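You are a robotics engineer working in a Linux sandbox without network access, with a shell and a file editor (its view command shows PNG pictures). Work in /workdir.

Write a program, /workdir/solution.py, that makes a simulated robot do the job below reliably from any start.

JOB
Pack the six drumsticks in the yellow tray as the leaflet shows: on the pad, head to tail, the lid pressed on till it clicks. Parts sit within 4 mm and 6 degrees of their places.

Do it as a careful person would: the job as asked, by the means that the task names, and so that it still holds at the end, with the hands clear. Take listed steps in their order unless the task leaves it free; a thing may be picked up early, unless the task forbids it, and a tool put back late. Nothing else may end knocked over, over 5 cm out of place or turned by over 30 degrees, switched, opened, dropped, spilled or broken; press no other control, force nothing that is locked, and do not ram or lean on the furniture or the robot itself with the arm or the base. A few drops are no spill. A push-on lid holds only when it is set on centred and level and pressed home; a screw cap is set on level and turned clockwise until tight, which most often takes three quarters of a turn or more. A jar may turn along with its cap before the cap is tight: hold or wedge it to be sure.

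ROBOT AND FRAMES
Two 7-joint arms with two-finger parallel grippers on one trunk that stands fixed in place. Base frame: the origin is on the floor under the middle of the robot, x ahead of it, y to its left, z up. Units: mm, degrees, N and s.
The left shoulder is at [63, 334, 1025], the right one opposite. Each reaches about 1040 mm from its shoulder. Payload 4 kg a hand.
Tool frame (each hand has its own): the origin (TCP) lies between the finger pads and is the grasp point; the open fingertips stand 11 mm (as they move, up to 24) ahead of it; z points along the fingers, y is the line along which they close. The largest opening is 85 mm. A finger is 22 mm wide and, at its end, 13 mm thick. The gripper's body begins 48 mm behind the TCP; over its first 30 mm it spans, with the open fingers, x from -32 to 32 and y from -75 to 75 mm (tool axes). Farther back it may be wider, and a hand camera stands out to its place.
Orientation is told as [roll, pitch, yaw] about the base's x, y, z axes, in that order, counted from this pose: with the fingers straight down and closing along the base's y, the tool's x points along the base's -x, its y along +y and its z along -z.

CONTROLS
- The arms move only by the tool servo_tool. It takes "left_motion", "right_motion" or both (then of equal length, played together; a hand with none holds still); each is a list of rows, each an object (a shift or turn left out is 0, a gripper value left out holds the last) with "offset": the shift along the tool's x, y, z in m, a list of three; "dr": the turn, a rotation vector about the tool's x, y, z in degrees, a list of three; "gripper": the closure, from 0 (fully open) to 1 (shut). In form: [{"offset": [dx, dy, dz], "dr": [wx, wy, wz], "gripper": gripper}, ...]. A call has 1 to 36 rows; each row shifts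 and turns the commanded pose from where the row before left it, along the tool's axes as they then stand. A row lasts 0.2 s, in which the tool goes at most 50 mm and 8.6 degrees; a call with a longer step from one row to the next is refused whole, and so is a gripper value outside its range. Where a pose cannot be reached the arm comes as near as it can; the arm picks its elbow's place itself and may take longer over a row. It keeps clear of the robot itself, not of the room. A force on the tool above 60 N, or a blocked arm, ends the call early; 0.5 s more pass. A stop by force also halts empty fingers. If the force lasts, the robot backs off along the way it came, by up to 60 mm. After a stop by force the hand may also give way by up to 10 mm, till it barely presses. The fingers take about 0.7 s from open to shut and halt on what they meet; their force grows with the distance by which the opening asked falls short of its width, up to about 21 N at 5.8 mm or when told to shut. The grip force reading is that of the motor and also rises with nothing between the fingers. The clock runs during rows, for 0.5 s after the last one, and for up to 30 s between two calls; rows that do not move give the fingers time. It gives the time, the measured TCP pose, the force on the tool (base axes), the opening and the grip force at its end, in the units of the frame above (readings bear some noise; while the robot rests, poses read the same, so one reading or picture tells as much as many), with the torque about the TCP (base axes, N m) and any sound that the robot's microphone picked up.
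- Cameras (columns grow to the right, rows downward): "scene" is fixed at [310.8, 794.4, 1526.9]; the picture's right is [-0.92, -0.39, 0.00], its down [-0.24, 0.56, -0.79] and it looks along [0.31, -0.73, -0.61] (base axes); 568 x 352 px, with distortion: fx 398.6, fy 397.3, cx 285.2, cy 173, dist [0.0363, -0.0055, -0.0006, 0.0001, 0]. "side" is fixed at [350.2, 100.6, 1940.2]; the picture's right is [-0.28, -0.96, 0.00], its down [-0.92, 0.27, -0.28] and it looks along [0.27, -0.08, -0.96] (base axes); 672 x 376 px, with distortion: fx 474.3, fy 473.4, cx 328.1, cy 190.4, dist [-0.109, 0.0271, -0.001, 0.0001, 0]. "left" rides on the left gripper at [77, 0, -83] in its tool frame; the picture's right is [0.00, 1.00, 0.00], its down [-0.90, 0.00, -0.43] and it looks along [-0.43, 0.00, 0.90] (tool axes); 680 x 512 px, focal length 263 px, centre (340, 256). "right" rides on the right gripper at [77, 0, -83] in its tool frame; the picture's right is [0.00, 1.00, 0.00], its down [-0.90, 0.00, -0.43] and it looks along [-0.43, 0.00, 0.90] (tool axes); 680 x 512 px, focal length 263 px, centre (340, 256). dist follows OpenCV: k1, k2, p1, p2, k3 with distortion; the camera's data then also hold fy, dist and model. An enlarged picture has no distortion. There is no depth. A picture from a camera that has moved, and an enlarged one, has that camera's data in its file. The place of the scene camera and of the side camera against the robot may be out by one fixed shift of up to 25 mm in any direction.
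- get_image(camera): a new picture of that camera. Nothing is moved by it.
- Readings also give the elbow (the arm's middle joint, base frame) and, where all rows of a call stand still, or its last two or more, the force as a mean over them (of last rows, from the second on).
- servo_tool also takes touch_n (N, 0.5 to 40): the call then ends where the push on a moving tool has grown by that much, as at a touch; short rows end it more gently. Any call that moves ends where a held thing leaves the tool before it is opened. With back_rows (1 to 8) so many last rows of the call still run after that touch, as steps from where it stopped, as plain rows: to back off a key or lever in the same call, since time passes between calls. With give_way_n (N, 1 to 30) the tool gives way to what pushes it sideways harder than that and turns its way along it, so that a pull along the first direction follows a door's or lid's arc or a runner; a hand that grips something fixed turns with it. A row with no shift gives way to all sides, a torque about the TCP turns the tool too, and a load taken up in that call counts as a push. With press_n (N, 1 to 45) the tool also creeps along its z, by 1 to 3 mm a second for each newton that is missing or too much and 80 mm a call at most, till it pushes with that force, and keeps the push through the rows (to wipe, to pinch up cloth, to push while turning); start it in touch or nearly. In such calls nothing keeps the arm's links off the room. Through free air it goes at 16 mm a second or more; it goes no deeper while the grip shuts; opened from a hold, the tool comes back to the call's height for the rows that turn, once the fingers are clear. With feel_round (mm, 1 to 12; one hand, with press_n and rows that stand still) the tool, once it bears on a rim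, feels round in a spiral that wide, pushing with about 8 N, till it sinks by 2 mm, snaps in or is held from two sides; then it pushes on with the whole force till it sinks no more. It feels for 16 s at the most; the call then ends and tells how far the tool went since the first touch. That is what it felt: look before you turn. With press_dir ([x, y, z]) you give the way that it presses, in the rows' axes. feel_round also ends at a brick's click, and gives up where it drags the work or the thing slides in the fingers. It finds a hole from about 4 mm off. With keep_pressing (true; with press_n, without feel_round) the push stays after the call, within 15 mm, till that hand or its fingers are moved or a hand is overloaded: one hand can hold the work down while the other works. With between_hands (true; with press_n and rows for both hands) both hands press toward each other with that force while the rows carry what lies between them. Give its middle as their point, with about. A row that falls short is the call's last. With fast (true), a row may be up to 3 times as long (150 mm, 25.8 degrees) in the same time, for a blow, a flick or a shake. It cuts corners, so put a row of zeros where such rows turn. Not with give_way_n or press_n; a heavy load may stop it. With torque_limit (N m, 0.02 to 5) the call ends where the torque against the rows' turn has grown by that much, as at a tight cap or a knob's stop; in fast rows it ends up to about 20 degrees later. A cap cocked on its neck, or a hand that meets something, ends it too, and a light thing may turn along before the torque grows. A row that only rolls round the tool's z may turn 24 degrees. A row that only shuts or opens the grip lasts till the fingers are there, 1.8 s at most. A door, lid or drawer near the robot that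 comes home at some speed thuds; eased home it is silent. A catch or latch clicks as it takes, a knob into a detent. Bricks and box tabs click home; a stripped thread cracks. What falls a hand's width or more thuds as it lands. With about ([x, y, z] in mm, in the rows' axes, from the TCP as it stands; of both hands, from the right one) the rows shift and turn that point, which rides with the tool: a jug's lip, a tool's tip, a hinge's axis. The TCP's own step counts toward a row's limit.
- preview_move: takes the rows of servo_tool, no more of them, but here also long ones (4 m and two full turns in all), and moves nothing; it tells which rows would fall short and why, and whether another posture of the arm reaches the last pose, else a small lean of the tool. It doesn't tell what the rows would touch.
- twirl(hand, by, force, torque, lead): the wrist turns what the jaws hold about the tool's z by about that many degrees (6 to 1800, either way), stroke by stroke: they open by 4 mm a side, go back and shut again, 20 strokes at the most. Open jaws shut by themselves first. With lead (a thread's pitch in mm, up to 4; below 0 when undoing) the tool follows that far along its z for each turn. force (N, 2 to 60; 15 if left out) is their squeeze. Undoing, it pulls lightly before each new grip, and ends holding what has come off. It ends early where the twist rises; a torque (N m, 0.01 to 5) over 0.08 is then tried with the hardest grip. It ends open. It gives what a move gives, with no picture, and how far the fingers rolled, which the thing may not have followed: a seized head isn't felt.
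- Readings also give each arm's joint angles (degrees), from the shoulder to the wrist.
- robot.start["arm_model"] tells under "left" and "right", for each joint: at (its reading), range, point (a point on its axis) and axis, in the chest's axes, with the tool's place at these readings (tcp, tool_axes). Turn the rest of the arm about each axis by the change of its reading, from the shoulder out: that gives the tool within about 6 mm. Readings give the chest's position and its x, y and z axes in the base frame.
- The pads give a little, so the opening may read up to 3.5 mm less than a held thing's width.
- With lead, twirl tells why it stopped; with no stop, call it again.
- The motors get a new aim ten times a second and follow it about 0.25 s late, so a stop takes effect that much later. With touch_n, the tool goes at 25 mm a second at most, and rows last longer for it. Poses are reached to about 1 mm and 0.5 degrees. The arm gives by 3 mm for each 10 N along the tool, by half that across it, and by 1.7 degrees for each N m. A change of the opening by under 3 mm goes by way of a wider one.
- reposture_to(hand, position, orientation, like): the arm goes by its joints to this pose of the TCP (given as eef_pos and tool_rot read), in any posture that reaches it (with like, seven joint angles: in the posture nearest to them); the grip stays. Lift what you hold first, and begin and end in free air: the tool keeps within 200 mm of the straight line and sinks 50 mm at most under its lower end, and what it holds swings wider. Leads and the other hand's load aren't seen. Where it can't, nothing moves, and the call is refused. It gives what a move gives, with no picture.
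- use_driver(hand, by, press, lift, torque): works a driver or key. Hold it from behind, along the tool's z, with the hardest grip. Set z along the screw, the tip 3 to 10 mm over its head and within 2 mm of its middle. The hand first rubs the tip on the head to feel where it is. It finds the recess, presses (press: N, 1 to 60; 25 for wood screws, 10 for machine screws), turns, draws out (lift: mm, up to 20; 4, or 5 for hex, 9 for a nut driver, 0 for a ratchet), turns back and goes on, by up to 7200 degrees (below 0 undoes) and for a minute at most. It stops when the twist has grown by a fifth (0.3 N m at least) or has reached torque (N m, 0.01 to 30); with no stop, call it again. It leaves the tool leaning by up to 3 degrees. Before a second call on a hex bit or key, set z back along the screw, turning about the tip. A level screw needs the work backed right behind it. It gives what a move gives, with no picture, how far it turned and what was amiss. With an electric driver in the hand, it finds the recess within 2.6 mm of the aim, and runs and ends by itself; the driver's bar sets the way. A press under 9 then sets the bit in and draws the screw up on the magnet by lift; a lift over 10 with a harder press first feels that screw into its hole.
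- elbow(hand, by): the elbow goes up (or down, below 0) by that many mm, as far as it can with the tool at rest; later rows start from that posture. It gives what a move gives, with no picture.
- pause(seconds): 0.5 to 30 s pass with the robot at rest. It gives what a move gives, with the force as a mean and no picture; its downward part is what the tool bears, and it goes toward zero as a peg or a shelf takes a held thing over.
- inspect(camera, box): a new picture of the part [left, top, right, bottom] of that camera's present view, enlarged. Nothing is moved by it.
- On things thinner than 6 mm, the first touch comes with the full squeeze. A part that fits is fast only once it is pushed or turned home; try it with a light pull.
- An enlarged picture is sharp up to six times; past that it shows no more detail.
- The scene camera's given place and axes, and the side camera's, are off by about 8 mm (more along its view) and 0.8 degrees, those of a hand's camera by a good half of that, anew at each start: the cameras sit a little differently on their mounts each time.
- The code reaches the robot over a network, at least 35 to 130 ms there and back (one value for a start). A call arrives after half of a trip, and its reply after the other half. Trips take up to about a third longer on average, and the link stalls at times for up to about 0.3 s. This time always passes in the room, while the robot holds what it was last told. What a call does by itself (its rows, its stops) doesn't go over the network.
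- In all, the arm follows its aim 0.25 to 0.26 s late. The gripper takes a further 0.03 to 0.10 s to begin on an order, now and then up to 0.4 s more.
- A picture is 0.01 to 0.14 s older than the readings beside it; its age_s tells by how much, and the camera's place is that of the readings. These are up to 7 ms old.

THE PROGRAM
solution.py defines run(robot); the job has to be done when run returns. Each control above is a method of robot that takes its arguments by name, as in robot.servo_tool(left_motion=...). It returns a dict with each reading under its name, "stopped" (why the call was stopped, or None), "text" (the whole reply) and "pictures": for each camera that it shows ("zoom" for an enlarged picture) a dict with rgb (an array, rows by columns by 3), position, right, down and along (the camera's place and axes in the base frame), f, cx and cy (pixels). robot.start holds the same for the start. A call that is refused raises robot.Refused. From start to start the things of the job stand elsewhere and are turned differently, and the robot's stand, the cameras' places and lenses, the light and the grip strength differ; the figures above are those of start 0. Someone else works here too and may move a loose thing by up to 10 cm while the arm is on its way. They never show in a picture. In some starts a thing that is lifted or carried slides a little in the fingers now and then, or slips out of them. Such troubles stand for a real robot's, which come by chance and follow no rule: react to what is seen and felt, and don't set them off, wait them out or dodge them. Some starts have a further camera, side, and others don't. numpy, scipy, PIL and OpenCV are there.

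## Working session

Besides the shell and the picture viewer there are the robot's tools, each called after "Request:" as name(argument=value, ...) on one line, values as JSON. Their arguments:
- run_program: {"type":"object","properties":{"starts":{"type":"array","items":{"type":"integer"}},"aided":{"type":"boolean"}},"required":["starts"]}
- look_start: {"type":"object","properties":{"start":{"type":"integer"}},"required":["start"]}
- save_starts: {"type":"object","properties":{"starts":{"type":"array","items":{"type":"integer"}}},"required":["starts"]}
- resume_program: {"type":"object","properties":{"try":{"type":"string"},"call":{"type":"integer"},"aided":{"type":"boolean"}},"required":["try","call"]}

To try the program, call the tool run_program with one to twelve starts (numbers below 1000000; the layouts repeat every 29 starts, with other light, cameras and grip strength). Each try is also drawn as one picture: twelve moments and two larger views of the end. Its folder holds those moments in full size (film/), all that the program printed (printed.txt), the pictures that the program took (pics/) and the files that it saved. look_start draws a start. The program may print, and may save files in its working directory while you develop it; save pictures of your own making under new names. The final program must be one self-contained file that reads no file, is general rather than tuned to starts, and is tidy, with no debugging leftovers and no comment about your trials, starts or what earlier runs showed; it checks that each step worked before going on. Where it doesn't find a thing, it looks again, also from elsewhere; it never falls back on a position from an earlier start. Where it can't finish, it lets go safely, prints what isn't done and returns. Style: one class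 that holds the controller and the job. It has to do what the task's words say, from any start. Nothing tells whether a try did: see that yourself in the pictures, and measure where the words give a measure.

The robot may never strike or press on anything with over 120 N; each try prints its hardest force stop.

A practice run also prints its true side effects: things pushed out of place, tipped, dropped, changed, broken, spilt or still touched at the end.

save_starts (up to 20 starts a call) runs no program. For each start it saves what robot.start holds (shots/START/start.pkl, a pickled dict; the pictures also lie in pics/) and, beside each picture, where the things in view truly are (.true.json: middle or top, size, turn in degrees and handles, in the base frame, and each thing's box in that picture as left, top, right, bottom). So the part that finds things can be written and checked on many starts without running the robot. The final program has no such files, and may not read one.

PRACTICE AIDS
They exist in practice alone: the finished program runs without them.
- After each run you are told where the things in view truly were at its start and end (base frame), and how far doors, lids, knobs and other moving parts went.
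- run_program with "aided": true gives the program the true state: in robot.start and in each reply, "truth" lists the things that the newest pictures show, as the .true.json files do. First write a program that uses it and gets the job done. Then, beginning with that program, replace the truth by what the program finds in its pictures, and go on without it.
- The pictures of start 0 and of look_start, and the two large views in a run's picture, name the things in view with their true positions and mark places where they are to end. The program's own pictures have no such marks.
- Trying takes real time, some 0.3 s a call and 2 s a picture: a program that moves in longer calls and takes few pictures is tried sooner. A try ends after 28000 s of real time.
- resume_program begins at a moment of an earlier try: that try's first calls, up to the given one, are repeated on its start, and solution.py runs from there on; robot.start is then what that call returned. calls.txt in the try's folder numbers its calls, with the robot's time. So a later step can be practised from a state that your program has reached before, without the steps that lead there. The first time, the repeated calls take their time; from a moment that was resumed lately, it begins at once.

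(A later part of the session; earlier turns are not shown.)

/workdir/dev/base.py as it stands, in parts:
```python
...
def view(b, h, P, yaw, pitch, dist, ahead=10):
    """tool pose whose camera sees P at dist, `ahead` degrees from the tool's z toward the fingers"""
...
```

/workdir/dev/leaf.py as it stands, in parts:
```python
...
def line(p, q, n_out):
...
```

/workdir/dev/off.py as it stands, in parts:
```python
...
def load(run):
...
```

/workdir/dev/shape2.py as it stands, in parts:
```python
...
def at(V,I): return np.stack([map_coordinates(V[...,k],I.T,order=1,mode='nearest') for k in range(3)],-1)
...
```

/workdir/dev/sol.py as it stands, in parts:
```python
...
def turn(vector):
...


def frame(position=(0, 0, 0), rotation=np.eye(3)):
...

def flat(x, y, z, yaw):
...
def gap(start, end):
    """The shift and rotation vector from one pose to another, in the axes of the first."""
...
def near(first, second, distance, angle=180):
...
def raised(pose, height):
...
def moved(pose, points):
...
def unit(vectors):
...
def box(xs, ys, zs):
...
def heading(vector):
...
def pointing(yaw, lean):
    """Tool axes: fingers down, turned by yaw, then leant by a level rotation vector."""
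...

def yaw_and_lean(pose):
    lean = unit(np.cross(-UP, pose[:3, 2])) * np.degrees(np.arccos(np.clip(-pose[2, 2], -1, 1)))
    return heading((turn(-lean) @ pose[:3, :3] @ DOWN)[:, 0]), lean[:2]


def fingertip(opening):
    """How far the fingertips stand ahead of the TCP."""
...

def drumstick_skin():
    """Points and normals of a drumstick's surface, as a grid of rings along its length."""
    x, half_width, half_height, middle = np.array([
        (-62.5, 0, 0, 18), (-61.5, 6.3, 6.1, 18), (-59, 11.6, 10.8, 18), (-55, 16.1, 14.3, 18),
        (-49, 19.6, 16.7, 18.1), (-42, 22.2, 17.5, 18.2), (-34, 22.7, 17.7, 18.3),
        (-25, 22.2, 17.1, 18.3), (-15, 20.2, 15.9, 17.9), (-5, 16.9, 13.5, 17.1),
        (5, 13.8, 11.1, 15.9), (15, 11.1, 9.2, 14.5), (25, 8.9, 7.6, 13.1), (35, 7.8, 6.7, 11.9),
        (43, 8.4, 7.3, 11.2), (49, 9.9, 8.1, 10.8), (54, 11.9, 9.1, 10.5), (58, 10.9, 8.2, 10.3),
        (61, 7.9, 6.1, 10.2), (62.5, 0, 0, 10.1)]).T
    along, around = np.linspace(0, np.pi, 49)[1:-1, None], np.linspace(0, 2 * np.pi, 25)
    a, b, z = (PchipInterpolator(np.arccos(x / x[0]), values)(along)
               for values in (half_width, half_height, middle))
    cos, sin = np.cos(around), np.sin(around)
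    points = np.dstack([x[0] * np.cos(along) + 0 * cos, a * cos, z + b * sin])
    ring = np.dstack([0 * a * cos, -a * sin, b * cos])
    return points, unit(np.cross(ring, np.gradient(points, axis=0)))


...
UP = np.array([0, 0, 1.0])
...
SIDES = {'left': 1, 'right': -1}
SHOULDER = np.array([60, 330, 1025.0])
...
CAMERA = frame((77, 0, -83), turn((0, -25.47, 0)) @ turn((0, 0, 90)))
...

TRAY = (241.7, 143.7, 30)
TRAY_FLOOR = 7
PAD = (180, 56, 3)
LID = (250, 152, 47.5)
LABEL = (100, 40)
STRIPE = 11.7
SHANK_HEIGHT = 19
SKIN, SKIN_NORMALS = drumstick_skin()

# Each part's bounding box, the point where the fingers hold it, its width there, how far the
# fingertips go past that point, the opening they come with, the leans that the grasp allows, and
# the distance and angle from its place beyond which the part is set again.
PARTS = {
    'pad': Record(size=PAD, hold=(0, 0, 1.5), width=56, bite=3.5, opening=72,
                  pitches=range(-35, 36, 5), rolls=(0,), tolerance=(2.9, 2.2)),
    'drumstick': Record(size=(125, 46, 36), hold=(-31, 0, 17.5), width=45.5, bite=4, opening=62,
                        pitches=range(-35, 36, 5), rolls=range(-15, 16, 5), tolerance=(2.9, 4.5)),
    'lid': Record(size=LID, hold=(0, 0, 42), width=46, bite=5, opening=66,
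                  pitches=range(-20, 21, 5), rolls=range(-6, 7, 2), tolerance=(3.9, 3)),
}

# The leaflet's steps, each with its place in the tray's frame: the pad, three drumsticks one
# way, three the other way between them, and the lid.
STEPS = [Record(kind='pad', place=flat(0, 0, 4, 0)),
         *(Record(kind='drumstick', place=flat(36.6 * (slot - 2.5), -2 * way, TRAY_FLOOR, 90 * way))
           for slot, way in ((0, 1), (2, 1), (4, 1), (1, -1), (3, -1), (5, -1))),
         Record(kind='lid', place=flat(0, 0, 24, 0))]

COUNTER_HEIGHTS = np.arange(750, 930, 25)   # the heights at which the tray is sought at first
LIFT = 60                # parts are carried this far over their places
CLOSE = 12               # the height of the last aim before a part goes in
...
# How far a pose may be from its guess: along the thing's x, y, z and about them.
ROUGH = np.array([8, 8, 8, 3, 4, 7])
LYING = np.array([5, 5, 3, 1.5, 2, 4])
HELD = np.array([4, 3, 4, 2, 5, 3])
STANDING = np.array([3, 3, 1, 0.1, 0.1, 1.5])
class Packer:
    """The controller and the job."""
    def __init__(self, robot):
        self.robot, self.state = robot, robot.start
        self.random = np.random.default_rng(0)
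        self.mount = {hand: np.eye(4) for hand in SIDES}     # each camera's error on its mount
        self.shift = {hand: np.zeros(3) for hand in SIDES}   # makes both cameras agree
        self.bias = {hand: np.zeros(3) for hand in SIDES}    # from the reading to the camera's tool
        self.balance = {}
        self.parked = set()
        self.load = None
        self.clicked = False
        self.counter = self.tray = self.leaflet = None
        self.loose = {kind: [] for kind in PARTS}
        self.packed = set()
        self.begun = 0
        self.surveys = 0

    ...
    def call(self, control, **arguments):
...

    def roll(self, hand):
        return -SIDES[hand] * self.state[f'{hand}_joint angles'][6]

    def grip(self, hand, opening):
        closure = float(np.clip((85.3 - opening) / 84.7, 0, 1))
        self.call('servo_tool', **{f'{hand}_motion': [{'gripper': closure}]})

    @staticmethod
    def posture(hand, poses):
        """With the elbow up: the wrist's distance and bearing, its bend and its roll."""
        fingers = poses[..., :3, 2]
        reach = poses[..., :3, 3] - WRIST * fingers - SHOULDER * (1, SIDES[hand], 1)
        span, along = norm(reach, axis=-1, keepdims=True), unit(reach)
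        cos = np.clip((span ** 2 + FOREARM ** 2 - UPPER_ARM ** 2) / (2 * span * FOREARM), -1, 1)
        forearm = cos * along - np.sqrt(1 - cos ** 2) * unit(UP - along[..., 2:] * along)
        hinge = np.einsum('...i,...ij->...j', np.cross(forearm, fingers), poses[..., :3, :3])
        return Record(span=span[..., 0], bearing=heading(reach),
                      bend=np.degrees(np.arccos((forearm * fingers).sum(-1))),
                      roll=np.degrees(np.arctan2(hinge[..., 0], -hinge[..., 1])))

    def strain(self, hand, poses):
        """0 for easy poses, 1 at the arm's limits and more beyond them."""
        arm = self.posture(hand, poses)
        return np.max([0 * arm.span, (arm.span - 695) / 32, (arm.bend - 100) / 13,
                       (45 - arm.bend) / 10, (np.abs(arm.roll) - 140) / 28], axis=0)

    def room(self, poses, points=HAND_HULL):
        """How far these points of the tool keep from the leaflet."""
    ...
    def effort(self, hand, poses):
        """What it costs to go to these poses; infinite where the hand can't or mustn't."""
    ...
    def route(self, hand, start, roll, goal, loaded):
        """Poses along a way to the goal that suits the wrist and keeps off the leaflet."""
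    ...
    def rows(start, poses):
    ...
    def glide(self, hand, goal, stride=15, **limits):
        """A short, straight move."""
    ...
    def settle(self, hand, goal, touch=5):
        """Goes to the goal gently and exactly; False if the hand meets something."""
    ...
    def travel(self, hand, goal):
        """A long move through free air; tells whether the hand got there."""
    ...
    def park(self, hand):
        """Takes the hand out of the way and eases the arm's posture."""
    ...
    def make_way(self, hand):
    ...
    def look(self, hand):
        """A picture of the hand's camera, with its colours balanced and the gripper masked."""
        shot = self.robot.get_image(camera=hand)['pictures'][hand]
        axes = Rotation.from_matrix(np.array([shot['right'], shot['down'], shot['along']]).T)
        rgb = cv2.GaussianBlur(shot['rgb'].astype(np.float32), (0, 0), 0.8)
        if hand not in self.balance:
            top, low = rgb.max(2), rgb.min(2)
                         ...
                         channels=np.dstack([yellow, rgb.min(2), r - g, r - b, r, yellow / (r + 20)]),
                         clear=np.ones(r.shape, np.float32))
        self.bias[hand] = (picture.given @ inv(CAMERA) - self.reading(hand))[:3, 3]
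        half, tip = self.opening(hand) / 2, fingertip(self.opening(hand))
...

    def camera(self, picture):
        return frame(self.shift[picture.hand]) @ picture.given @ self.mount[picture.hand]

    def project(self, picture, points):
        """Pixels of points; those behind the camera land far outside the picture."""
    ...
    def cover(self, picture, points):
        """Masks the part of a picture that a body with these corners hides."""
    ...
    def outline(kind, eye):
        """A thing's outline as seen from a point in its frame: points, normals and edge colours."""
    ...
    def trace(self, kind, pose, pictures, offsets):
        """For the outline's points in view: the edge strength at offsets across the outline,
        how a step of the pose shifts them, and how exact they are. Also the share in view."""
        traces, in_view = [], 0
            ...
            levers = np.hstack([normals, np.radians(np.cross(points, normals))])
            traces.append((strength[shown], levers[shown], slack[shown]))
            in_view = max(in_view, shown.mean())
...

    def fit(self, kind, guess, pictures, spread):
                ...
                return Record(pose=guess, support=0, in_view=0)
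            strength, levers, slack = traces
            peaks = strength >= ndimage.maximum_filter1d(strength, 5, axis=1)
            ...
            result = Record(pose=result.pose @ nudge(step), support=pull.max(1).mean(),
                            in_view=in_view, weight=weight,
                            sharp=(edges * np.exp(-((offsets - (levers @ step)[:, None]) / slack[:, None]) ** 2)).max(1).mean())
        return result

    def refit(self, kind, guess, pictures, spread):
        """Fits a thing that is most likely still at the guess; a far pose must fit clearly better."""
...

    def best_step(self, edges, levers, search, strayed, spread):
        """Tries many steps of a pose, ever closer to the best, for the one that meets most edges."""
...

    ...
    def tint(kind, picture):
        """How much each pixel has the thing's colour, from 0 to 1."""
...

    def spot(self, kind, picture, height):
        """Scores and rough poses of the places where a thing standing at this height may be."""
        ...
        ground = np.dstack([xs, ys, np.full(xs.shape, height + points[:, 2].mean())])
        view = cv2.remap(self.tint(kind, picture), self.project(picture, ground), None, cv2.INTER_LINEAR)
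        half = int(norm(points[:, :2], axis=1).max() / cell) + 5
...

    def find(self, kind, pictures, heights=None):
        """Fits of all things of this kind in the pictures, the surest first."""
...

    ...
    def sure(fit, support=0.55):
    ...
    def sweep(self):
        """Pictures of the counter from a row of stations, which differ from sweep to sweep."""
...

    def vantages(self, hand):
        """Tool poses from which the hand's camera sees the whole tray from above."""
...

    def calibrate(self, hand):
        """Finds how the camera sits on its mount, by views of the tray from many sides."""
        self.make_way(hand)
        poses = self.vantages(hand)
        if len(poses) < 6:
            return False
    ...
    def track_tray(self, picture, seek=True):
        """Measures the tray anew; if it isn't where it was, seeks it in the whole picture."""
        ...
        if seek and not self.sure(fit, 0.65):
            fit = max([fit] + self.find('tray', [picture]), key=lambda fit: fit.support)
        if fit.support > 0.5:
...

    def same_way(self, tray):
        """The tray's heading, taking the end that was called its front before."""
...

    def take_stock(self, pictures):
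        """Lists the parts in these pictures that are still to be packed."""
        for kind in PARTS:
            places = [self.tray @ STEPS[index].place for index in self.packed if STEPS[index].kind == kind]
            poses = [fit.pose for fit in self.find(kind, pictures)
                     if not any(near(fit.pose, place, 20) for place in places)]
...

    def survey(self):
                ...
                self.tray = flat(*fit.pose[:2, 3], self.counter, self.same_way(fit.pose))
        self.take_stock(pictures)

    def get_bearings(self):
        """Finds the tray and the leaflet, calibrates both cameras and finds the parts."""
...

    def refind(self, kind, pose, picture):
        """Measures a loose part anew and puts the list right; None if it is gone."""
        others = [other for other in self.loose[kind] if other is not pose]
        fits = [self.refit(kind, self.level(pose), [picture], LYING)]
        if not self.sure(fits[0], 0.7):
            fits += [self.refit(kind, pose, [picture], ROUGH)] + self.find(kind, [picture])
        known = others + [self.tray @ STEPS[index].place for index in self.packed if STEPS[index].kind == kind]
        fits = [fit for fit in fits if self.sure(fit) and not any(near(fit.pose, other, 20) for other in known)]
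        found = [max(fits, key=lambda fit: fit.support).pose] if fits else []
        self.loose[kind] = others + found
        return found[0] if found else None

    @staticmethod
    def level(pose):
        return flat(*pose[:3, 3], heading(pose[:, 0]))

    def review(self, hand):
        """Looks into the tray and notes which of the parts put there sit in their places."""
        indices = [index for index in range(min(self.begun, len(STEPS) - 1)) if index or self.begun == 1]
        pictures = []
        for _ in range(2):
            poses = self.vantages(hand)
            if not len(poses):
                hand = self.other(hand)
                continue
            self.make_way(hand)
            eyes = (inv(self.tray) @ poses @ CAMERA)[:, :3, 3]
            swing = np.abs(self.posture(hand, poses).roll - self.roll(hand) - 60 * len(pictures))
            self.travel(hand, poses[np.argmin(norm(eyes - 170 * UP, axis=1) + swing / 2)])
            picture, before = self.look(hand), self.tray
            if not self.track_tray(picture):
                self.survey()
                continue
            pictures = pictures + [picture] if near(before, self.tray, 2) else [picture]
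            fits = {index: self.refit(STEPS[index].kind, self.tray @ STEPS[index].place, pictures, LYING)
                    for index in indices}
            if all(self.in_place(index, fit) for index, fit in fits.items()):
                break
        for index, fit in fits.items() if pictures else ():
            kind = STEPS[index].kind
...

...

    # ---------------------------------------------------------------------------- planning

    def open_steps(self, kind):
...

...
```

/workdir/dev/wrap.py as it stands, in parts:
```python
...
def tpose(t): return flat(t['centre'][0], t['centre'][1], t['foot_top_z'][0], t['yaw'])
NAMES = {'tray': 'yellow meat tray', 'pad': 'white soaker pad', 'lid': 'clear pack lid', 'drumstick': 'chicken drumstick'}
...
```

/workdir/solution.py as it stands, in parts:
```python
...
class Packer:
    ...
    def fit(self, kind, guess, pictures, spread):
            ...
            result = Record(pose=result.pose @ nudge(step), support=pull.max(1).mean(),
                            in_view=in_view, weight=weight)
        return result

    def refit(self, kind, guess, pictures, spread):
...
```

View /workdir/view/a.png

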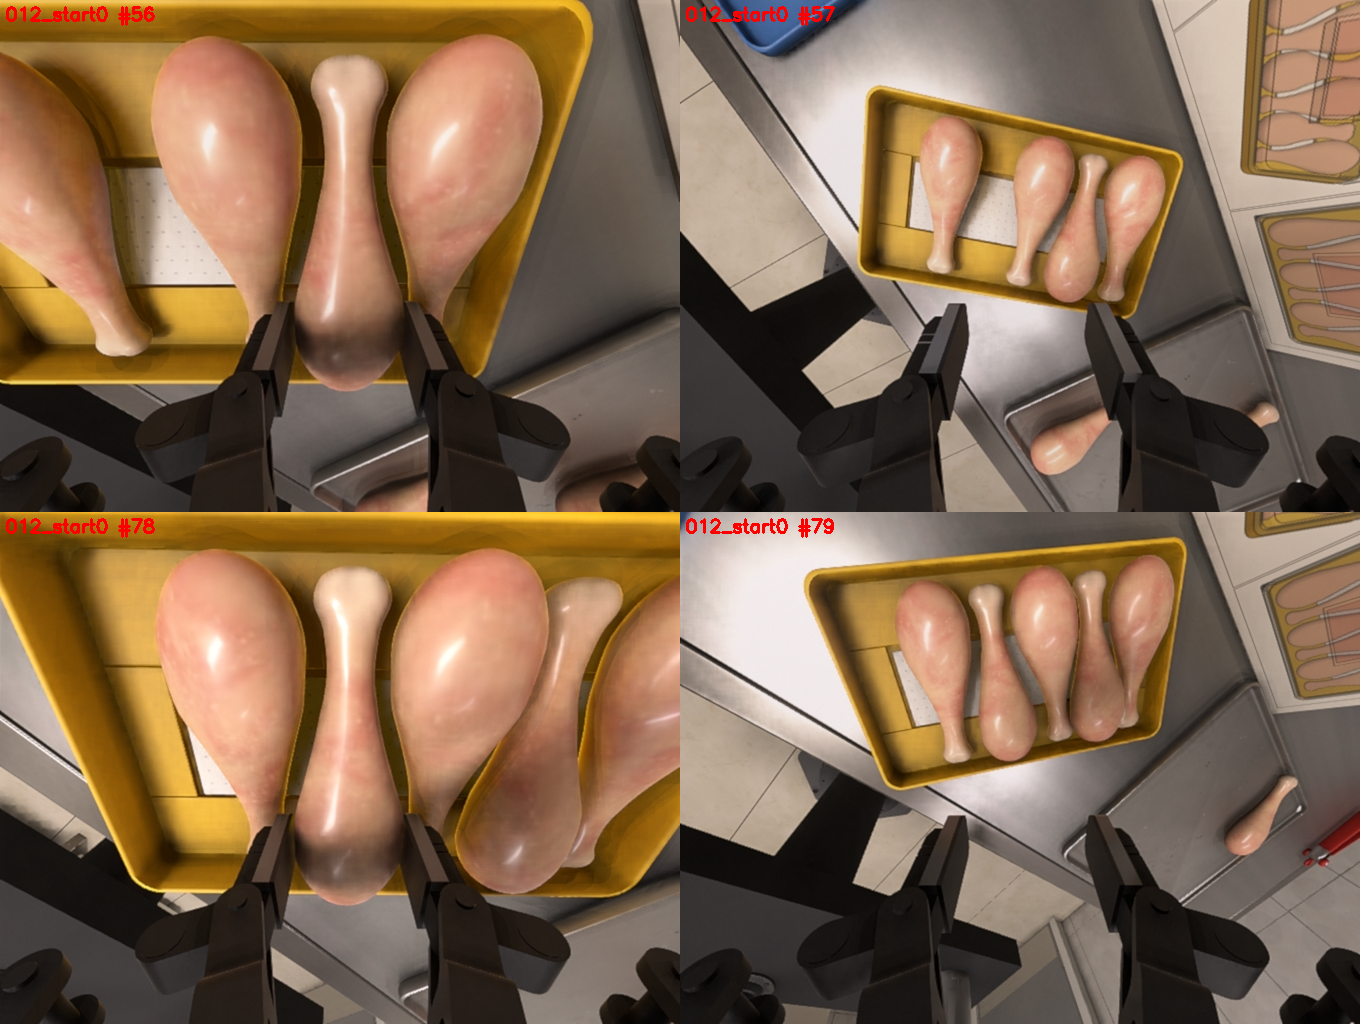

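```bash
cd /workdir/dev && cp sol.py sol_v1.py && python - <<'E'
s=open('sol.py').read()
def rep(a,b,cnt=1):
    global s
    assert s.count(a)>=1,a
    s=s.replace(a,b) if cnt==0 else s.replace(a,b,cnt)
def between(a,b,new):
    global s
    i=s.index(a); j=s.index(b,i) if b else len(s); s=s[:i]+new+s[j:]

rep("""                            in_view=in_view, weight=weight,
                            sharp=(edges * np.exp(-((offsets - (levers @ step)[:, None]) / slack[:, None]) ** 2)).max(1).mean())""",
"""                            in_view=in_view, weight=weight)""")
rep('''def yaw_and_lean(pose):''','''def slopes(poses):
    """The angles by which the x and the y axis point upwards."""
    return np.degrees(np.arcsin(poses[..., 2, :2].clip(-1, 1)))


def yaw_and_lean(pose):''')
rep('''def drumstick_skin():''','''def slab(size, rim=None):
    """Points on a box's top or, with rim, on its rim and on a floor inside at that height."""
    half = np.divide(size[:2], 2)
    points = box(*(np.linspace(-side, side, int(side / 1.5)) for side in half), size[2:])
    if rim:
        points[(np.abs(points[:, :2]) < half - 5).all(1), 2] = rim
    return points


def drumstick_skin():''')
between("TRAY = (241.7","# The leaflet's steps",'''TRAY = (241.7, 143.7, 30)
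TRAY_FLOOR = 7
PAD = (180, 56, 3)
LID = (250, 152, 47.5)
LABEL = (100, 40)
STRIPE = 11.7
SKIN, SKIN_NORMALS = drumstick_skin()
SPINE = frame((-34, 0, 18.3), turn((0, 5, 0)))   # the line about which a drumstick rolls
ROLLS = (0, 31, -31)                             # a drumstick also comes to rest rolled

# What the fingertips keep off: they may touch a floor, but pass a little over all else.
SURFACES = {'tray': slab((*TRAY[:2], TRAY[2] + 1), TRAY_FLOOR), 'pad': slab(PAD),
            'lid': slab((*LID[:2], 40)), 'drumstick': SKIN.reshape(-1, 3) + 1.5 * UP}

# For each part: its bounding box; the points where the fingers may hold it, the best first; its
# width there; how far the fingertips go past such a point, and by how much less they may; the
# opening they come with; the leans that the grasp allows; and the distance and angle from its
# place beyond which the part is set again.
PARTS = {
    'pad': Record(size=PAD, holds=[(x, 0, 1.5) for x in (0, 30, -30, 60, -60)], width=56, bite=3,
                  spare=2.5, opening=72, pitches=range(-35, 36, 5), rolls=[0], tolerance=(2.9, 2.2)),
    'drumstick': Record(size=(125, 46, 36), holds=[(-31, 0, 18.3)], width=45.5, bite=2.5, spare=6,
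                        opening=62, pitches=range(-35, 36, 5), rolls=range(-15, 16, 5),
                        tolerance=(2.9, 4.5)),
    'lid': Record(size=LID, holds=[(0, 0, 42)], width=46, bite=5, spare=0, opening=66,
                  pitches=range(-20, 21, 5), rolls=range(-6, 7, 2), tolerance=(3.9, 3)),
}

''')
rep("""ROUGH = np.array([8, 8, 8, 3, 4, 7])
""","""ROUGH = np.array([8, 8, 8, 3, 4, 7])
FALLEN = np.array([5, 5, 6, 4, 5, 4])
""")
rep("""        self.packed = set()
        self.begun = 0
""","""        self.rests = {kind: [] for kind in PARTS}            # where parts lay before they were taken
        self.packed = set()
        self.misses = []                                     # grasps that came to nothing
        self.lost_at = None
        self.begun = 0
""")
# ---- seeing
rep("""                         clear=np.ones(r.shape, np.float32))
""","""                         tints=self.tints(rgb), clear=np.ones(r.shape, np.float32))
""")
between("    @staticmethod\n    def tint(kind, picture):","    def spot(","")
rep('''    def camera(self, picture):''','''    @staticmethod
    def tints(rgb):
        """How much each pixel has each thing's colour, from 0 to 1."""
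        r, g, b = rgb.transpose(2, 0, 1) / (rgb.max(2) + 10)
        white = rgb.min(2)
        values = {'tray': (np.minimum(r, g) - b - 0.12) / 0.25,
                  'pad': np.minimum(white / np.percentile(white, 97), (white / (rgb.max(2) + 10) - 0.3) / 0.3),
                  'lid': (r - np.maximum(g, b) - 0.25) / 0.25,
                  'drumstick': np.minimum((r - b - 0.03) / 0.12, (r - g - 0.35 * (r - b)) / 0.03)}
        return {kind: value.clip(0, 1).astype(np.float32) for kind, value in values.items()}

    def camera(self, picture):''')
rep("""        view = cv2.remap(self.tint(kind, picture), self.project(picture, ground), None, cv2.INTER_LINEAR)""",
"""        view = cv2.remap(picture.tints[kind] * picture.clear, self.project(picture, ground), None, cv2.INTER_LINEAR)""")
rep('''        how a step of the pose shifts them, and how exact they are. Also the share in view."""''',
'''        how a step of the pose shifts them, how exact they are and the tint inside them.
        Also the share in view."""''')
rep("""            traces.append((strength[shown], levers[shown], slack[shown]))""",
"""            tint = cv2.remap(picture.tints[kind], pixels[:, :1], None, cv2.INTER_LINEAR)[:, 0]
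            traces.append((strength[shown], levers[shown], slack[shown], tint[shown]))""")
rep("strength, levers, slack = traces","strength, levers, slack, tint = traces")
rep("""                            in_view=in_view, weight=weight)
        return result
""","""                            in_view=in_view, weight=weight, fill=tint.mean())
        if kind in ('pad', 'drumstick'):
            result.support *= min(tint.mean() / 0.35, 1)
        return result
""")
between("    def refit(self","    def best_step",'''    def refit(self, kind, guess, pictures, spread, others=()):
        """Fits a thing that is most likely at the guess; other poses must fit clearly better."""
        best = self.fit(kind, guess, pictures, spread / 4)
        for starts, scale, enough in ((others, 0.4, 0.92), ((guess, *others), 1, 0.85), ((guess, *others), 2.5, 0.8)):
            if starts and best.support < enough:
                fit = max((self.fit(kind, start, pictures, spread * scale) for start in starts),
                          key=lambda fit: fit.support)
                best = fit if fit.support > best.support + 0.05 else best
        return best

    def locate(self, kind, guess, pictures, spread=LYING):
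        """Fits a lying part, trying the ways in which it can rest."""
        pitch, roll = slopes(guess)
        if kind != 'drumstick':
            return self.refit(kind, self.level(guess) if max(abs(pitch), abs(roll)) < 4 else guess, pictures, spread)
        upright = self.level(self.upright(guess)) if abs(pitch) < 4 else self.upright(guess)
        first, *others = (self.rolled(upright, angle) for angle in sorted(ROLLS, key=lambda angle: abs(angle - roll)))
        return self.refit(kind, first, pictures, spread, others)

    @staticmethod
    def level(pose):
        return flat(*pose[:3, 3], heading(pose[:, 0]))

    @staticmethod
    def rolled(pose, angle):
        return pose @ SPINE @ frame(rotation=turn((angle, 0, 0))) @ inv(SPINE)

    def upright(self, pose):
        return self.rolled(pose, -slopes(pose)[1])

''')
between("    def find(self, kind","    @staticmethod\n    def sure",'''    def find(self, kind, pictures, heights, known=()):
        """Fits of the things of this kind that aren't known yet, the surest first."""
        hints = [hint for picture, height in product(pictures, heights)
                 for hint in self.spot(kind, picture, height)
                 if self.room(hint[1], np.zeros((1, 3))) > 0]
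        tried, fits, found = [], [], []
        for _, pose in sorted(hints, key=lambda hint: -hint[0]):
            if len(tried) < (24 if kind == 'drumstick' else 8) and not (
                    self.among(pose, tried, 10) or self.among(pose, known, 20)):
                tried.append(pose)
                fits.append(self.fit(kind, pose, pictures, ROUGH))
        for fit in sorted(fits, key=lambda fit: -fit.support)[:10]:
            taken = [*known, *(other.pose for other in found)]
            if kind != 'tray' and self.sure(fit, 0.45) and not self.among(fit.pose, taken, 25):
                fit = self.locate(kind, fit.pose, pictures, FALLEN)
            if self.sure(fit, 0.7) and not self.among(fit.pose, taken, 25):
                found.append(fit)
        return sorted(found, key=lambda fit: -fit.support)

    @staticmethod
    def among(pose, poses, distance):
        """Whether one of the poses lies near this one and along the same line."""
        return any(norm(pose[:3, 3] - other[:3, 3]) < distance and abs(pose[:3, 0] @ other[:3, 0]) > 0.95
                   for other in poses)

''')
between("    def vantages(self","    def calibrate(",'''    def vantages(self, hand, pose, size):
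        """Tool poses from which the hand's camera sees the whole of a box from above."""
        count = 6000
        x, y, z = np.divide(size, (2, 2, 1))
        eyes = moved(pose, self.random.uniform((15 - x, 10 - y, 190), (x - 15, y - 10, 300), (count, 3)))
        axes = pointing(self.random.uniform(-180, 180, count), self.random.uniform(-35, 35, (count, 2)))
        poses = frame(eyes - axes @ CAMERA[:3, 3], axes)
        corners = moved(inv(poses @ CAMERA) @ pose, box((-x, x), (-y, y), (z,)))
        right, down = np.moveaxis(corners[..., :2] / corners[..., 2:], -1, 0)
        framed = ((np.abs(right) < 1.15) & (down > -0.85) & (down < 0.3)).all(1) & ((down < 0.1).sum(1) > 2)
        return poses[framed & (self.effort(hand, poses) < 7) & (poses[:, 2, 3] > self.counter + 115)]

    def views(self, hand, pose, size, count=2):
        """Pictures of a box from above, one after the other and each from somewhere else."""
        poses = self.vantages(hand, pose, size)
        if len(poses) < 5:
            hand = self.other(hand)
            poses = self.vantages(hand, pose, size)
        eyes = (poses @ CAMERA)[:, :3, 3]
        costs = norm(eyes - pose[:3, 3] - 170 * UP, axis=1)
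        for _ in range(min(count, len(poses))):
            self.make_way(hand)
            best = np.argmin(costs + np.abs(self.posture(hand, poses).roll - self.roll(hand)) / 2)
            costs += 3 * np.maximum(90 - norm((eyes - eyes[best])[:, :2], axis=1), 0)
            self.travel(hand, poses[best])
            yield self.look(hand)

''')
rep("""        poses = self.vantages(hand)
        if len(poses) < 6:""","""        poses = self.vantages(hand, self.tray, TRAY)
        if len(poses) < 6:""")
rep("self.find('tray', [picture]), key","self.find('tray', [picture], [self.counter]), key")
between("    def take_stock(","    def get_bearings",'''    def places(self, kind):
        return [self.tray @ STEPS[index].place for index in self.packed if STEPS[index].kind == kind]

    def take_stock(self, kind, pictures, heights=(8,)):
        """Brings the list of loose parts up to date, as far as the pictures show them."""
        seen, unseen, wanted = [], [], len(self.open_steps(kind))
        for pose in self.loose[kind]:
            fit = self.locate(kind, pose, pictures)
            if fit.in_view < 0.7:
                unseen.append(pose)
            elif self.sure(fit, 0.7) and not self.among(fit.pose, seen + self.places(kind), 20):
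                seen.append(fit.pose)
        if len(seen + unseen) < wanted:
            seen += [fit.pose for fit in
                     self.find(kind, pictures, self.counter + np.array(heights), seen + self.places(kind))]
        self.loose[kind] = (seen + [pose for pose in unseen if not self.among(pose, seen, 25)])[:wanted]

    def seek(self, hand, kind, point):
        """Looks for a part that fell or went missing near this point."""
        pictures = list(self.views(hand, flat(*point[:2], self.counter, 0), (170, 170, 30)))
        self.take_stock(kind, pictures, heights=(4, 18, 32))

    def survey(self, kind):
        """Looks over the whole counter for the tray and the loose parts of one kind."""
        pictures = self.sweep()
        for fit in self.find('tray', pictures, [self.counter])[:1]:
            if not near(fit.pose, self.tray, 5):
                self.tray = flat(*fit.pose[:2, 3], self.counter, self.same_way(fit.pose))
        self.take_stock(kind, pictures, heights=(4, 24))

''')
rep("""                self.take_stock(pictures)
                return True""","""                for kind in PARTS:
                    self.take_stock(kind, pictures)
                return True""")
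between("    def refind(self","    # ---------------------------------------------------------------------------- planning",'''    def refind(self, kind, pose, picture):
        """Measures a loose part anew and puts the list right; None if it isn't there."""
        self.loose[kind] = others = [other for other in self.loose[kind] if other is not pose]
        fit = self.locate(kind, pose, [picture])
        if self.sure(fit, 0.6) and not self.among(fit.pose, others + self.places(kind), 20):
            others.append(fit.pose)
            return fit.pose
        self.take_stock(kind, [picture])
        self.lost_at = pose[:3, 3]
        return None

    def review(self, hand):
        """Looks into the tray and notes which of the parts put there sit in their places."""
        indices = [index for index in range(min(self.begun, len(STEPS) - 1)) if index or self.begun == 1]
        pictures, fits = [], {}
        for picture in self.views(hand, self.tray, TRAY):
            before = self.tray
            if not self.track_tray(picture):
                continue
            pictures = pictures + [picture] if near(before, self.tray, 2) else [picture]
            fits = {index: self.locate(STEPS[index].kind, self.tray @ STEPS[index].place, pictures)
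                    for index in indices}
            if all(self.in_place(index, fit) for index, fit in fits.items()):
                break
        self.packed -= set(fits)
        self.packed |= {index for index, fit in fits.items() if self.in_place(index, fit)}
        for index, fit in fits.items():
            kind = STEPS[index].kind
            if self.sure(fit, 0.5 if index in self.packed else 0.65):
                self.loose[kind] = [pose for pose in self.loose[kind] if not self.among(pose, [fit.pose], 20)]
                if not self.among(fit.pose, self.places(kind), 15):
                    self.loose[kind].append(fit.pose)
        return bool(pictures)

    def in_place(self, index, fit):
        step = STEPS[index]
        return self.sure(fit, 0.5) and near(self.tray @ step.place, fit.pose, *PARTS[step.kind].tolerance)

''')
between("    @staticmethod\n    def grasps(kind):",None,open('/dev/stdin').read() if False else '@@REST@@')
open('sol_head.py','w').write(s.replace('@@REST@@',''))
E
cat > sol_tail.py <<'E'
    def things(self, but=None):
        """The kinds and poses of the tray and of all parts but one."""
        return [('tray', self.tray), *(('drumstick', pose) for pose in self.places('drumstick')),
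                *((kind, pose) for kind in PARTS for pose in self.loose[kind] if pose is not but)]

    def relief(self, things):
        """A function that gives the height of these things, or of the counter, at points."""
        def cells(points):
            return tuple(np.moveaxis((points[..., :2] / 2 + (0, 450)).clip(0, 899).astype(int), -1, 0))

        points = np.vstack([moved(pose, SURFACES[kind]) for kind, pose in things])
        heights = np.full((900, 900), self.counter)
        np.maximum.at(heights, cells(points), points[:, 2])
        heights = cv2.dilate(heights, np.ones((3, 3)))
        return lambda points: heights[cells(points)]

    def overlaps(self, thing, other, share=0.1):
        """Whether, seen from above, more than this share of a thing lies over another."""
        kind, pose = thing
        return (self.relief([other])(moved(pose, SURFACES[kind])) > self.counter).mean() > share

    @staticmethod
    def headroom(tools, opening, relief):
        """How much higher the tool must be for its fingers to clear the relief."""
        across = np.outer((1, -1), opening / 2 + np.array([1, 5, 9])).ravel()
        points = moved(tools, box((-9, -3, 3, 9), across, fingertip(opening) - np.array([0, 10, 20])))
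        return (relief(points) - points[..., 2]).max(-1).clip(0)

    @staticmethod
    def grasps(kind):
        """The tool's poses in a part's frame that hold it, and what each costs."""
        part = PARTS[kind]
        choices = [(*hold, flip, pitch, roll) for hold in part.holds
                   for flip, pitch, roll in box((0, 180), part.pitches, part.rolls)]
        holds, (flip, pitch, roll) = np.array(choices)[:, :3], np.array(choices)[:, 3:].T
        axes = pointing(flip, np.c_[roll, pitch])
        uphill = np.clip(20 * axes[:, 2, :1], -6, 6) * axes[..., 0]
        positions = holds + uphill - (fingertip(part.width) - part.bite) * axes[..., 2]
        return frame(positions, axes), norm(holds - part.holds[0], axis=1) / 2 + 4 * (flip > 0) * (kind == 'drumstick')

    def options(self, kind, pose, targets, extra=0):
        """The best ways in which one hand can carry a part from this pose to one of the targets."""
        grasps, costs = self.grasps(kind)
        jobs = []
        for hand, target, way in product(SIDES, targets, (0,) if kind == 'drumstick' else (0, 180)):
            target = target @ flat(0, 0, 0, way)
            stops = np.array([raised(end, height) @ grasps for end in (pose, target) for height in (0, LIFT)])
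            pitch, roll = np.moveaxis(slopes(stops), -1, 0)
            totals = (costs + extra + (np.abs(pitch) + np.abs(roll) + 0.15 * roll ** 2).mean(0)
                      + self.effort(hand, stops).max(0) + 4 * (hand in self.parked))
            jobs += [Record(kind=kind, hand=hand, pose=pose, grasp=grasps[best], target=target, cost=totals[best])
                     for best in np.argsort(totals)[:4] if np.isfinite(totals[best])]
        return jobs

    def jobs(self, kind, pose, targets, packing):
        """The options for a part, counting what lies beside it and the grasps that failed before."""
        part, tools = PARTS[kind], pose @ self.grasps(kind)[0]
        relief = self.relief(self.things(but=pose))
        lift = np.maximum(*(self.headroom(tools, opening, relief) for opening in (part.width, part.opening)))
        extra = 2 * lift + 100 * (lift > part.spare + 1)
        for miss in self.misses:
            extra += 60 * ((norm(tools[:, :3, 3] - miss[:3, 3], axis=1) < 12) & (tools[:, :3, 2] @ miss[:3, 2] > 0.99))
        jobs = self.options(kind, pose, targets, extra)
        for job in jobs:
            job.place = inv(self.tray) @ job.target if packing else None
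        return jobs

    def lies_flat(self, pose):
        return abs(slopes(pose)[0]) < 5 and self.upright(pose)[2, 3] < self.counter + TRAY_FLOOR + 5

    def set_aside(self, kind, pose):
        """The options for putting a part down the right way up, outside the tray."""
        rests = [self.level(self.upright(pose))] if kind == 'drumstick' and self.lies_flat(pose) else []
        others = self.things(but=pose)
        free = [rest for rest in rests + self.rests[kind]
                if not any(self.overlaps((kind, rest), other, 0.01) for other in others)]
        return self.jobs(kind, pose, free, packing=False)

    def choose(self, index):
        """The next job: clearing what is in the step's way, else the easiest for the step that
        also leaves reachable parts for the steps after it."""
        step = STEPS[index]
        target, poses = self.tray @ step.place, self.loose[step.kind]
        strays = [thing for thing in self.things() if any(thing[1] is pose for pose in self.loose.get(thing[0], ()))
                  and self.overlaps(thing, ('tray', self.tray), 0.05)]
        for kind, pose in sorted(strays, key=lambda thing: -thing[1][2, 3]):
            if kind != step.kind or kind == 'lid' or kind == 'drumstick' and not self.lies_flat(pose):
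                return self.best(self.set_aside(kind, pose))
        in_the_way = [pose for kind, pose in strays if self.overlaps((kind, pose), (kind, target))]
        if len(in_the_way) > 1:
            return self.best(self.set_aside(step.kind, max(in_the_way, key=lambda pose: norm(gap(pose, target)))))
        later = [self.tray @ STEPS[other].place for other in self.open_steps(step.kind) if other != index]
        table = np.array([[min([job.cost for job in self.options(step.kind, self.level(pose), [place])], default=300)
                           for place in later] for pose in poses]).reshape(len(poses), len(later))
        jobs = []
        for row, pose in enumerate(poses):
            if in_the_way and pose is not in_the_way[0]:
                continue
            rest = np.delete(table, row, axis=0)
            rolled = step.kind == 'drumstick' and abs(slopes(pose)[1]) > 15
            for job in self.set_aside(step.kind, pose) if rolled else self.jobs(step.kind, pose, [target], True):
                job.cost += rest[linear_sum_assignment(rest)].sum()
                jobs.append(job)
        return self.best(jobs)

    def best(self, jobs):
        """The cheapest job that the arm can follow, if need be after easing its posture."""
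        jobs = sorted(jobs, key=lambda job: job.cost)
        for job in jobs[:6]:
            if self.rehearse(job):
                return job
        for hand in SIDES:
            self.park(hand)
        return next((job for job in jobs[:30] if self.rehearse(job)), None)

    def rehearse(self, job):
        """Asks the arm whether it can follow the whole job from its present posture."""
        hand = job.hand
        self.make_way(hand)
        start, take, give = self.tool(hand), job.pose @ job.grasp, job.target @ job.grasp
        over = raised(take, LIFT)
        fetch = self.route(hand, start, self.roll(hand), over, None)
        carry = self.route(hand, over, self.posture(hand, over).roll, raised(give, LIFT),
                           Record(kind=job.kind, held=inv(job.grasp)))
        poses = [*fetch[::-5][::-1], take, over, *carry[::-4][::-1], give]
        try:
            reply = self.robot.preview_move(**{f'{hand}_motion': self.rows(start, poses)})
        except self.robot.Refused:
            return False
        return 'fall short' not in reply['text']

    def reach_for(self, job, pose):
        """The tool's pose for taking a part: the job's grasp, or higher where things lie beside it."""
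        part, tool = PARTS[job.kind], pose @ job.grasp
        lift = self.headroom(tool, part.width, self.relief(self.things(but=pose)))
        return raised(tool, min(lift, part.spare))

    def aim(self, job):
        """The tool's pose for letting go: the part level in its place, or as level as the arm
        allows, and no higher than the fingers need."""
        size = PARTS[job.kind].size
        target = job.target if job.place is None else self.tray @ job.place
        tilts = box(np.arange(-6, 7, 1.5), np.arange(-15, 16, 1.5), (0,))
        lifts = np.abs(np.radians(tilts[:, :2])) @ (size[1] / 2, size[0] / 2) + 0.5
        tools = target @ frame(np.outer(lifts, UP), turn(tilts)) @ inv(self.load.held)
        excess = np.maximum(self.strain(job.hand, raised(tools, CLOSE)) - 1.1, 0) * 30
        tool = tools[np.argmin(lifts + 10 * (excess + np.maximum(4 - self.room(tools), 0)))]
        return raised(tool, self.headroom(tool, self.opening(job.hand) + 2, self.relief(self.things())))

    def over(self, hand, tool):
        """The pose LIFT over a tool pose, leant outwards a little if the arm is too short for it."""
        outwards = np.cross(unit((tool[:3, 3] - SHOULDER * (1, SIDES[hand], 1)) * (1, 1, 0)), UP)
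        poses = frame(tool[:3, 3] + LIFT * UP, turn(np.outer(np.arange(9), outwards)) @ tool[:3, :3])
        return poses[np.argmin(np.maximum(self.posture(hand, poses).span, 728))]

    # ---------------------------------------------------------------------------- handling

    def withdraw(self, hand):
        self.glide(hand, self.over(hand, self.tool(hand)))

    def pick(self, job):
        """Takes the part and lifts it. False if it wasn't there or couldn't be gripped."""
        hand, kind, part = job.hand, job.kind, PARTS[job.kind]
        self.grip(hand, part.opening)
        if not self.travel(hand, self.over(hand, job.pose @ job.grasp)):
            self.misses.append(job.pose @ job.grasp)
            self.park(hand)
            return False
        pose = self.refind(kind, job.pose, self.look(hand))
        if pose is None or not near(pose, job.pose, 12, 10):
            return False
        tool = self.reach_for(job, pose)
        if self.glide(hand, raised(tool, 30), touch_n=5):
            self.settle(hand, tool)
        pose = self.refind(kind, pose, self.look(hand))
        if pose is not None and near(self.tool(hand), self.reach_for(job, pose), 4, 7):
            self.grip(hand, 0)
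            if abs(self.opening(hand) - part.width) < 0.25 * part.width:
                self.loose[kind] = [other for other in self.loose[kind] if other is not pose]
                self.load = Record(kind=kind, held=inv(self.tool(hand)) @ pose, origin=pose)
                if not self.rests[kind] or kind == 'drumstick' and self.lies_flat(pose):
                    self.rests[kind].append(self.level(self.upright(pose) if kind == 'drumstick' else pose))
            else:
                self.grip(hand, part.opening)
        if self.load is None:
            self.misses.append(tool)
        self.withdraw(hand)
        return self.load is not None

    def holding(self, hand):
        """Whether the part is still in the fingers; if not, notes where it was lost."""
        if self.load and self.opening(hand) < 8:
            self.lost_at, self.load = (self.tool(hand) @ self.load.held)[:3, 3], None
        return self.load is not None

    def check_load(self, job, seek=False):
        """Measures, in one picture, how the part sits in the fingers and where the tray is."""
        hand, kind = job.hand, job.kind
        if not self.holding(hand):
            return False
        picture = self.look(hand)
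        fit = self.refit(kind, self.tool(hand) @ self.load.held, [picture], HELD)
        if not self.sure(fit, 0.5):
            return False
        self.load.held = inv(self.tool(hand)) @ fit.pose
        self.cover(picture, moved(fit.pose, self.outline(kind, (inv(fit.pose) @ self.camera(picture))[:3, 3])[0]))
        return job.place is None or self.track_tray(picture, seek)

    def lower(self, job):
        """Brings the part down to where it is let go, aiming anew on the way."""
        hand = job.hand
        if not self.glide(hand, raised(self.aim(job), 40), touch_n=5):
            return False
        for height in (CLOSE,) if job.kind == 'lid' and job.place is not None else (CLOSE, 0):
            for _ in range(3):
                free = self.settle(hand, raised(self.aim(job), height), touch=3)
                if not self.check_load(job):
                    return False
                goal = raised(self.aim(job), height)
                if not near(self.tool(hand), goal, 5 if job.place is not None else 12, 6) or height and not free:
                    return False
                if not free or near(self.tool(hand), goal, 1.2, 1.5):
                    break
        return True

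    def press(self, job):
        """Sets the lid on the tray and presses it till it clicks."""
        hand, seat = job.hand, self.aim(job)
        self.glide(hand, raised(seat, -5), stride=2, touch_n=4)
        if not self.holding(hand) or not near(self.tool(hand), seat, 4):
            return False
        still = {f'{hand}_motion': [{}] * 8, 'press_dir': (-self.tool(hand)[2, :3]).tolist()}
        self.clicked = False
        for force in (22, 30, 38):
            if not self.clicked:
                self.call('servo_tool', press_n=force, **still)
        self.call('servo_tool', press_n=1, **still)
        return self.clicked

    def let_go(self, hand):
        """Opens the fingers and lifts the hand; gives the pose in which the part was left."""
        pose = self.tool(hand) @ self.load.held
        self.grip(hand, self.opening(hand) + 9)
        self.load = None
        self.withdraw(hand)
        return pose

    def deliver(self, job):
        """Puts the held part in its place. False if it slipped out or doesn't go in."""
        hand = job.hand
        for _ in range(3):
            if not self.holding(hand):
                break
            self.travel(hand, self.over(hand, self.aim(job)))
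            if self.check_load(job, seek=True) and near(self.tool(hand), raised(self.aim(job), LIFT), 15, 15):
                if self.lower(job) and (job.kind != 'lid' or job.place is None or self.press(job)):
                    pose = self.let_go(hand)
                    if job.place is None:
                        self.loose[job.kind].append(pose)
                    return True
                self.withdraw(hand)
        return False

    def put_back(self, hand):
        """Sets what the hand still holds down where it came from."""
        if self.holding(hand):
            kind, tool = self.load.kind, self.load.origin @ inv(self.load.held)
            self.travel(hand, self.over(hand, tool))
            if self.holding(hand):
                self.glide(hand, raised(tool, -5), stride=3, touch_n=3)
                self.loose[kind].append(self.let_go(hand))

    # ----------------------------------------------------------------------------- the job

    def missing(self, kind):
        return len(self.loose[kind]) < len(self.open_steps(kind))

    def carry_out(self, job, index):
        """Does one job and looks at what came of it."""
        self.lost_at, done = None, False
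        if self.pick(job):
            if job.place is not None:
                self.begun = max(self.begun, index + 1)
            done = self.deliver(job)
            self.put_back(job.hand)
        if done and job.kind == 'lid' and job.place is not None:
            self.packed.add(index)
            return
        if self.lost_at is not None and self.missing(job.kind):
            self.seek(job.hand, job.kind, self.lost_at)
        touched = [job.pose[:3, 3], self.tool(job.hand)[:3, 3]] + [self.lost_at] * (self.lost_at is not None)
        covered = any(self.overlaps(('lid', lid), ('tray', self.tray)) for lid in self.loose['lid'])
        if not covered and min(norm((point - self.tray[:3, 3])[:2]) for point in touched) < 220:
            if not self.review(job.hand):
                self.survey(job.kind)
                self.review(job.hand)

    def pack(self):
        """Works through the leaflet's steps; returns what stood in the way, or None."""
        if not self.get_bearings():
            return 'the tray or the leaflet could not be measured'
        hand, searches = 'right', 0
        for _ in range(45):
            if len(self.packed) == len(STEPS):
                return None
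            index = min(set(range(len(STEPS))) - self.packed)
            kind = STEPS[index].kind
            job = None if self.missing(kind) and searches < 2 else self.choose(index)
            if job:
                hand, searches = job.hand, 0
                self.carry_out(job, index)
                continue
            if searches == 5:
                return f'a {kind} is missing or out of reach'
            if searches % 2:
                self.survey(kind)
            else:
                self.review(hand)
                self.seek(hand, kind, self.tray[:3, 3])
            searches += 1
        return 'too many tries failed'

    def run(self):
        try:
            trouble = self.pack()
        except self.robot.Refused as refusal:
            trouble = f'a move was refused ({refusal})'
        for hand in sorted(SIDES, key=self.opening):
            self.park(hand)
        if trouble:
            left = [STEPS[index].kind for index in range(len(STEPS)) if index not in self.packed]
            print(f'Not finished: {trouble}. Still to do: {", ".join(left)}.')
        else:
            print('Six drumsticks are packed on the pad and the lid has clicked.')


def run(robot):
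    Packer(robot).run()
E
cat sol_head.py sol_tail.py > sol.py; rm sol_head.py sol_tail.py
cat > t12.py <<'E'
exec(open('off.py').read())
# fill statistics: true and false fits
for run in ('012_start0','012_start2','012_start4','012_start9'):
    P,meta=load(run); out={}
    for n,m in enumerate(meta):
        if n<18 or n%2: continue
        p=picture(P,m); T=[tpose(t) for t in m['truth'] if t['name']==NAMES['tray']]
        for t in m['truth']:
            for kind in ('pad','drumstick'):
                if t['name']==NAMES[kind] and t['tilt']<3 and not (kind=='pad' and n>26):
                    f=P.fit(kind,tpose(t),[p],LYING/4)
                    if f.in_view>.6: out.setdefault(kind,[]).append((f.fill,f.support))
        if T and m['caller']=='review':
            for s in STEPS[:7]:
                G=T[0]@s.place
                if not any(t['name']==NAMES[s.kind] and norm(tpose(t)[:3,3]-G[:3,3])<20 for t in m['truth']) and (s.kind!='pad' or run[-1]=='9'):
                    f=P.refit(s.kind,G,[p],LYING); out.setdefault('no '+s.kind,[]).append((f.fill,f.support))
    for k,v in out.items(): print(run,k,len(v),'fill',(100*np.percentile(np.array(v)[:,0],[0,10,50,100])).round(),'support',(100*np.percentile(np.array(v)[:,1],[0,10,50,90,100])).round())
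E
time python t12.py
```

```text
012_start0 pad 5 fill [79. 83. 90. 94.] support [74. 81. 97. 99. 99.]
012_start0 drumstick 123 fill [  6.  89. 100. 100.] support [ 5. 64. 82. 88. 94.]
012_start0 no drumstick 20 fill [ 0.  0.  0. 29.] support [ 0.  0.  0.  3. 43.]
012_start2 pad 4 fill [92. 92. 94. 96.] support [ 99.  99.  99.  99. 100.]
012_start2 drumstick 125 fill [ 20.  65.  94. 100.] support [23. 73. 88. 94. 97.]
012_start2 no drumstick 30 fill [ 0.  0.  0. 58.] support [ 0.  0.  0.  4. 54.]
012_start4 pad 4 fill [78. 83. 94. 95.] support [74. 81. 99. 99. 99.]
012_start4 drumstick 76 fill [ 14.  87.  99. 100.] support [18. 69. 84. 91. 94.]
012_start4 no drumstick 8 fill [0. 0. 1. 8.] support [ 0.  0.  1.  9. 12.]
012_start9 pad 1 fill [94. 94. 94. 94.] support [99. 99. 99. 99. 99.]
012_start9 no pad 18 fill [ 0.  5. 36. 54.] support [ 0.  7. 38. 45. 48.]
012_start9 no drumstick 72 fill [0. 0. 0. 9.] support [ 0.  0.  0.  0. 11.]
012_start9 drumstick 102 fill [ 71.  84.  95. 100.] support [46. 64. 81. 90. 96.]
real	1m13.971s
user	2m7.361s
sys	0m1.129s
```

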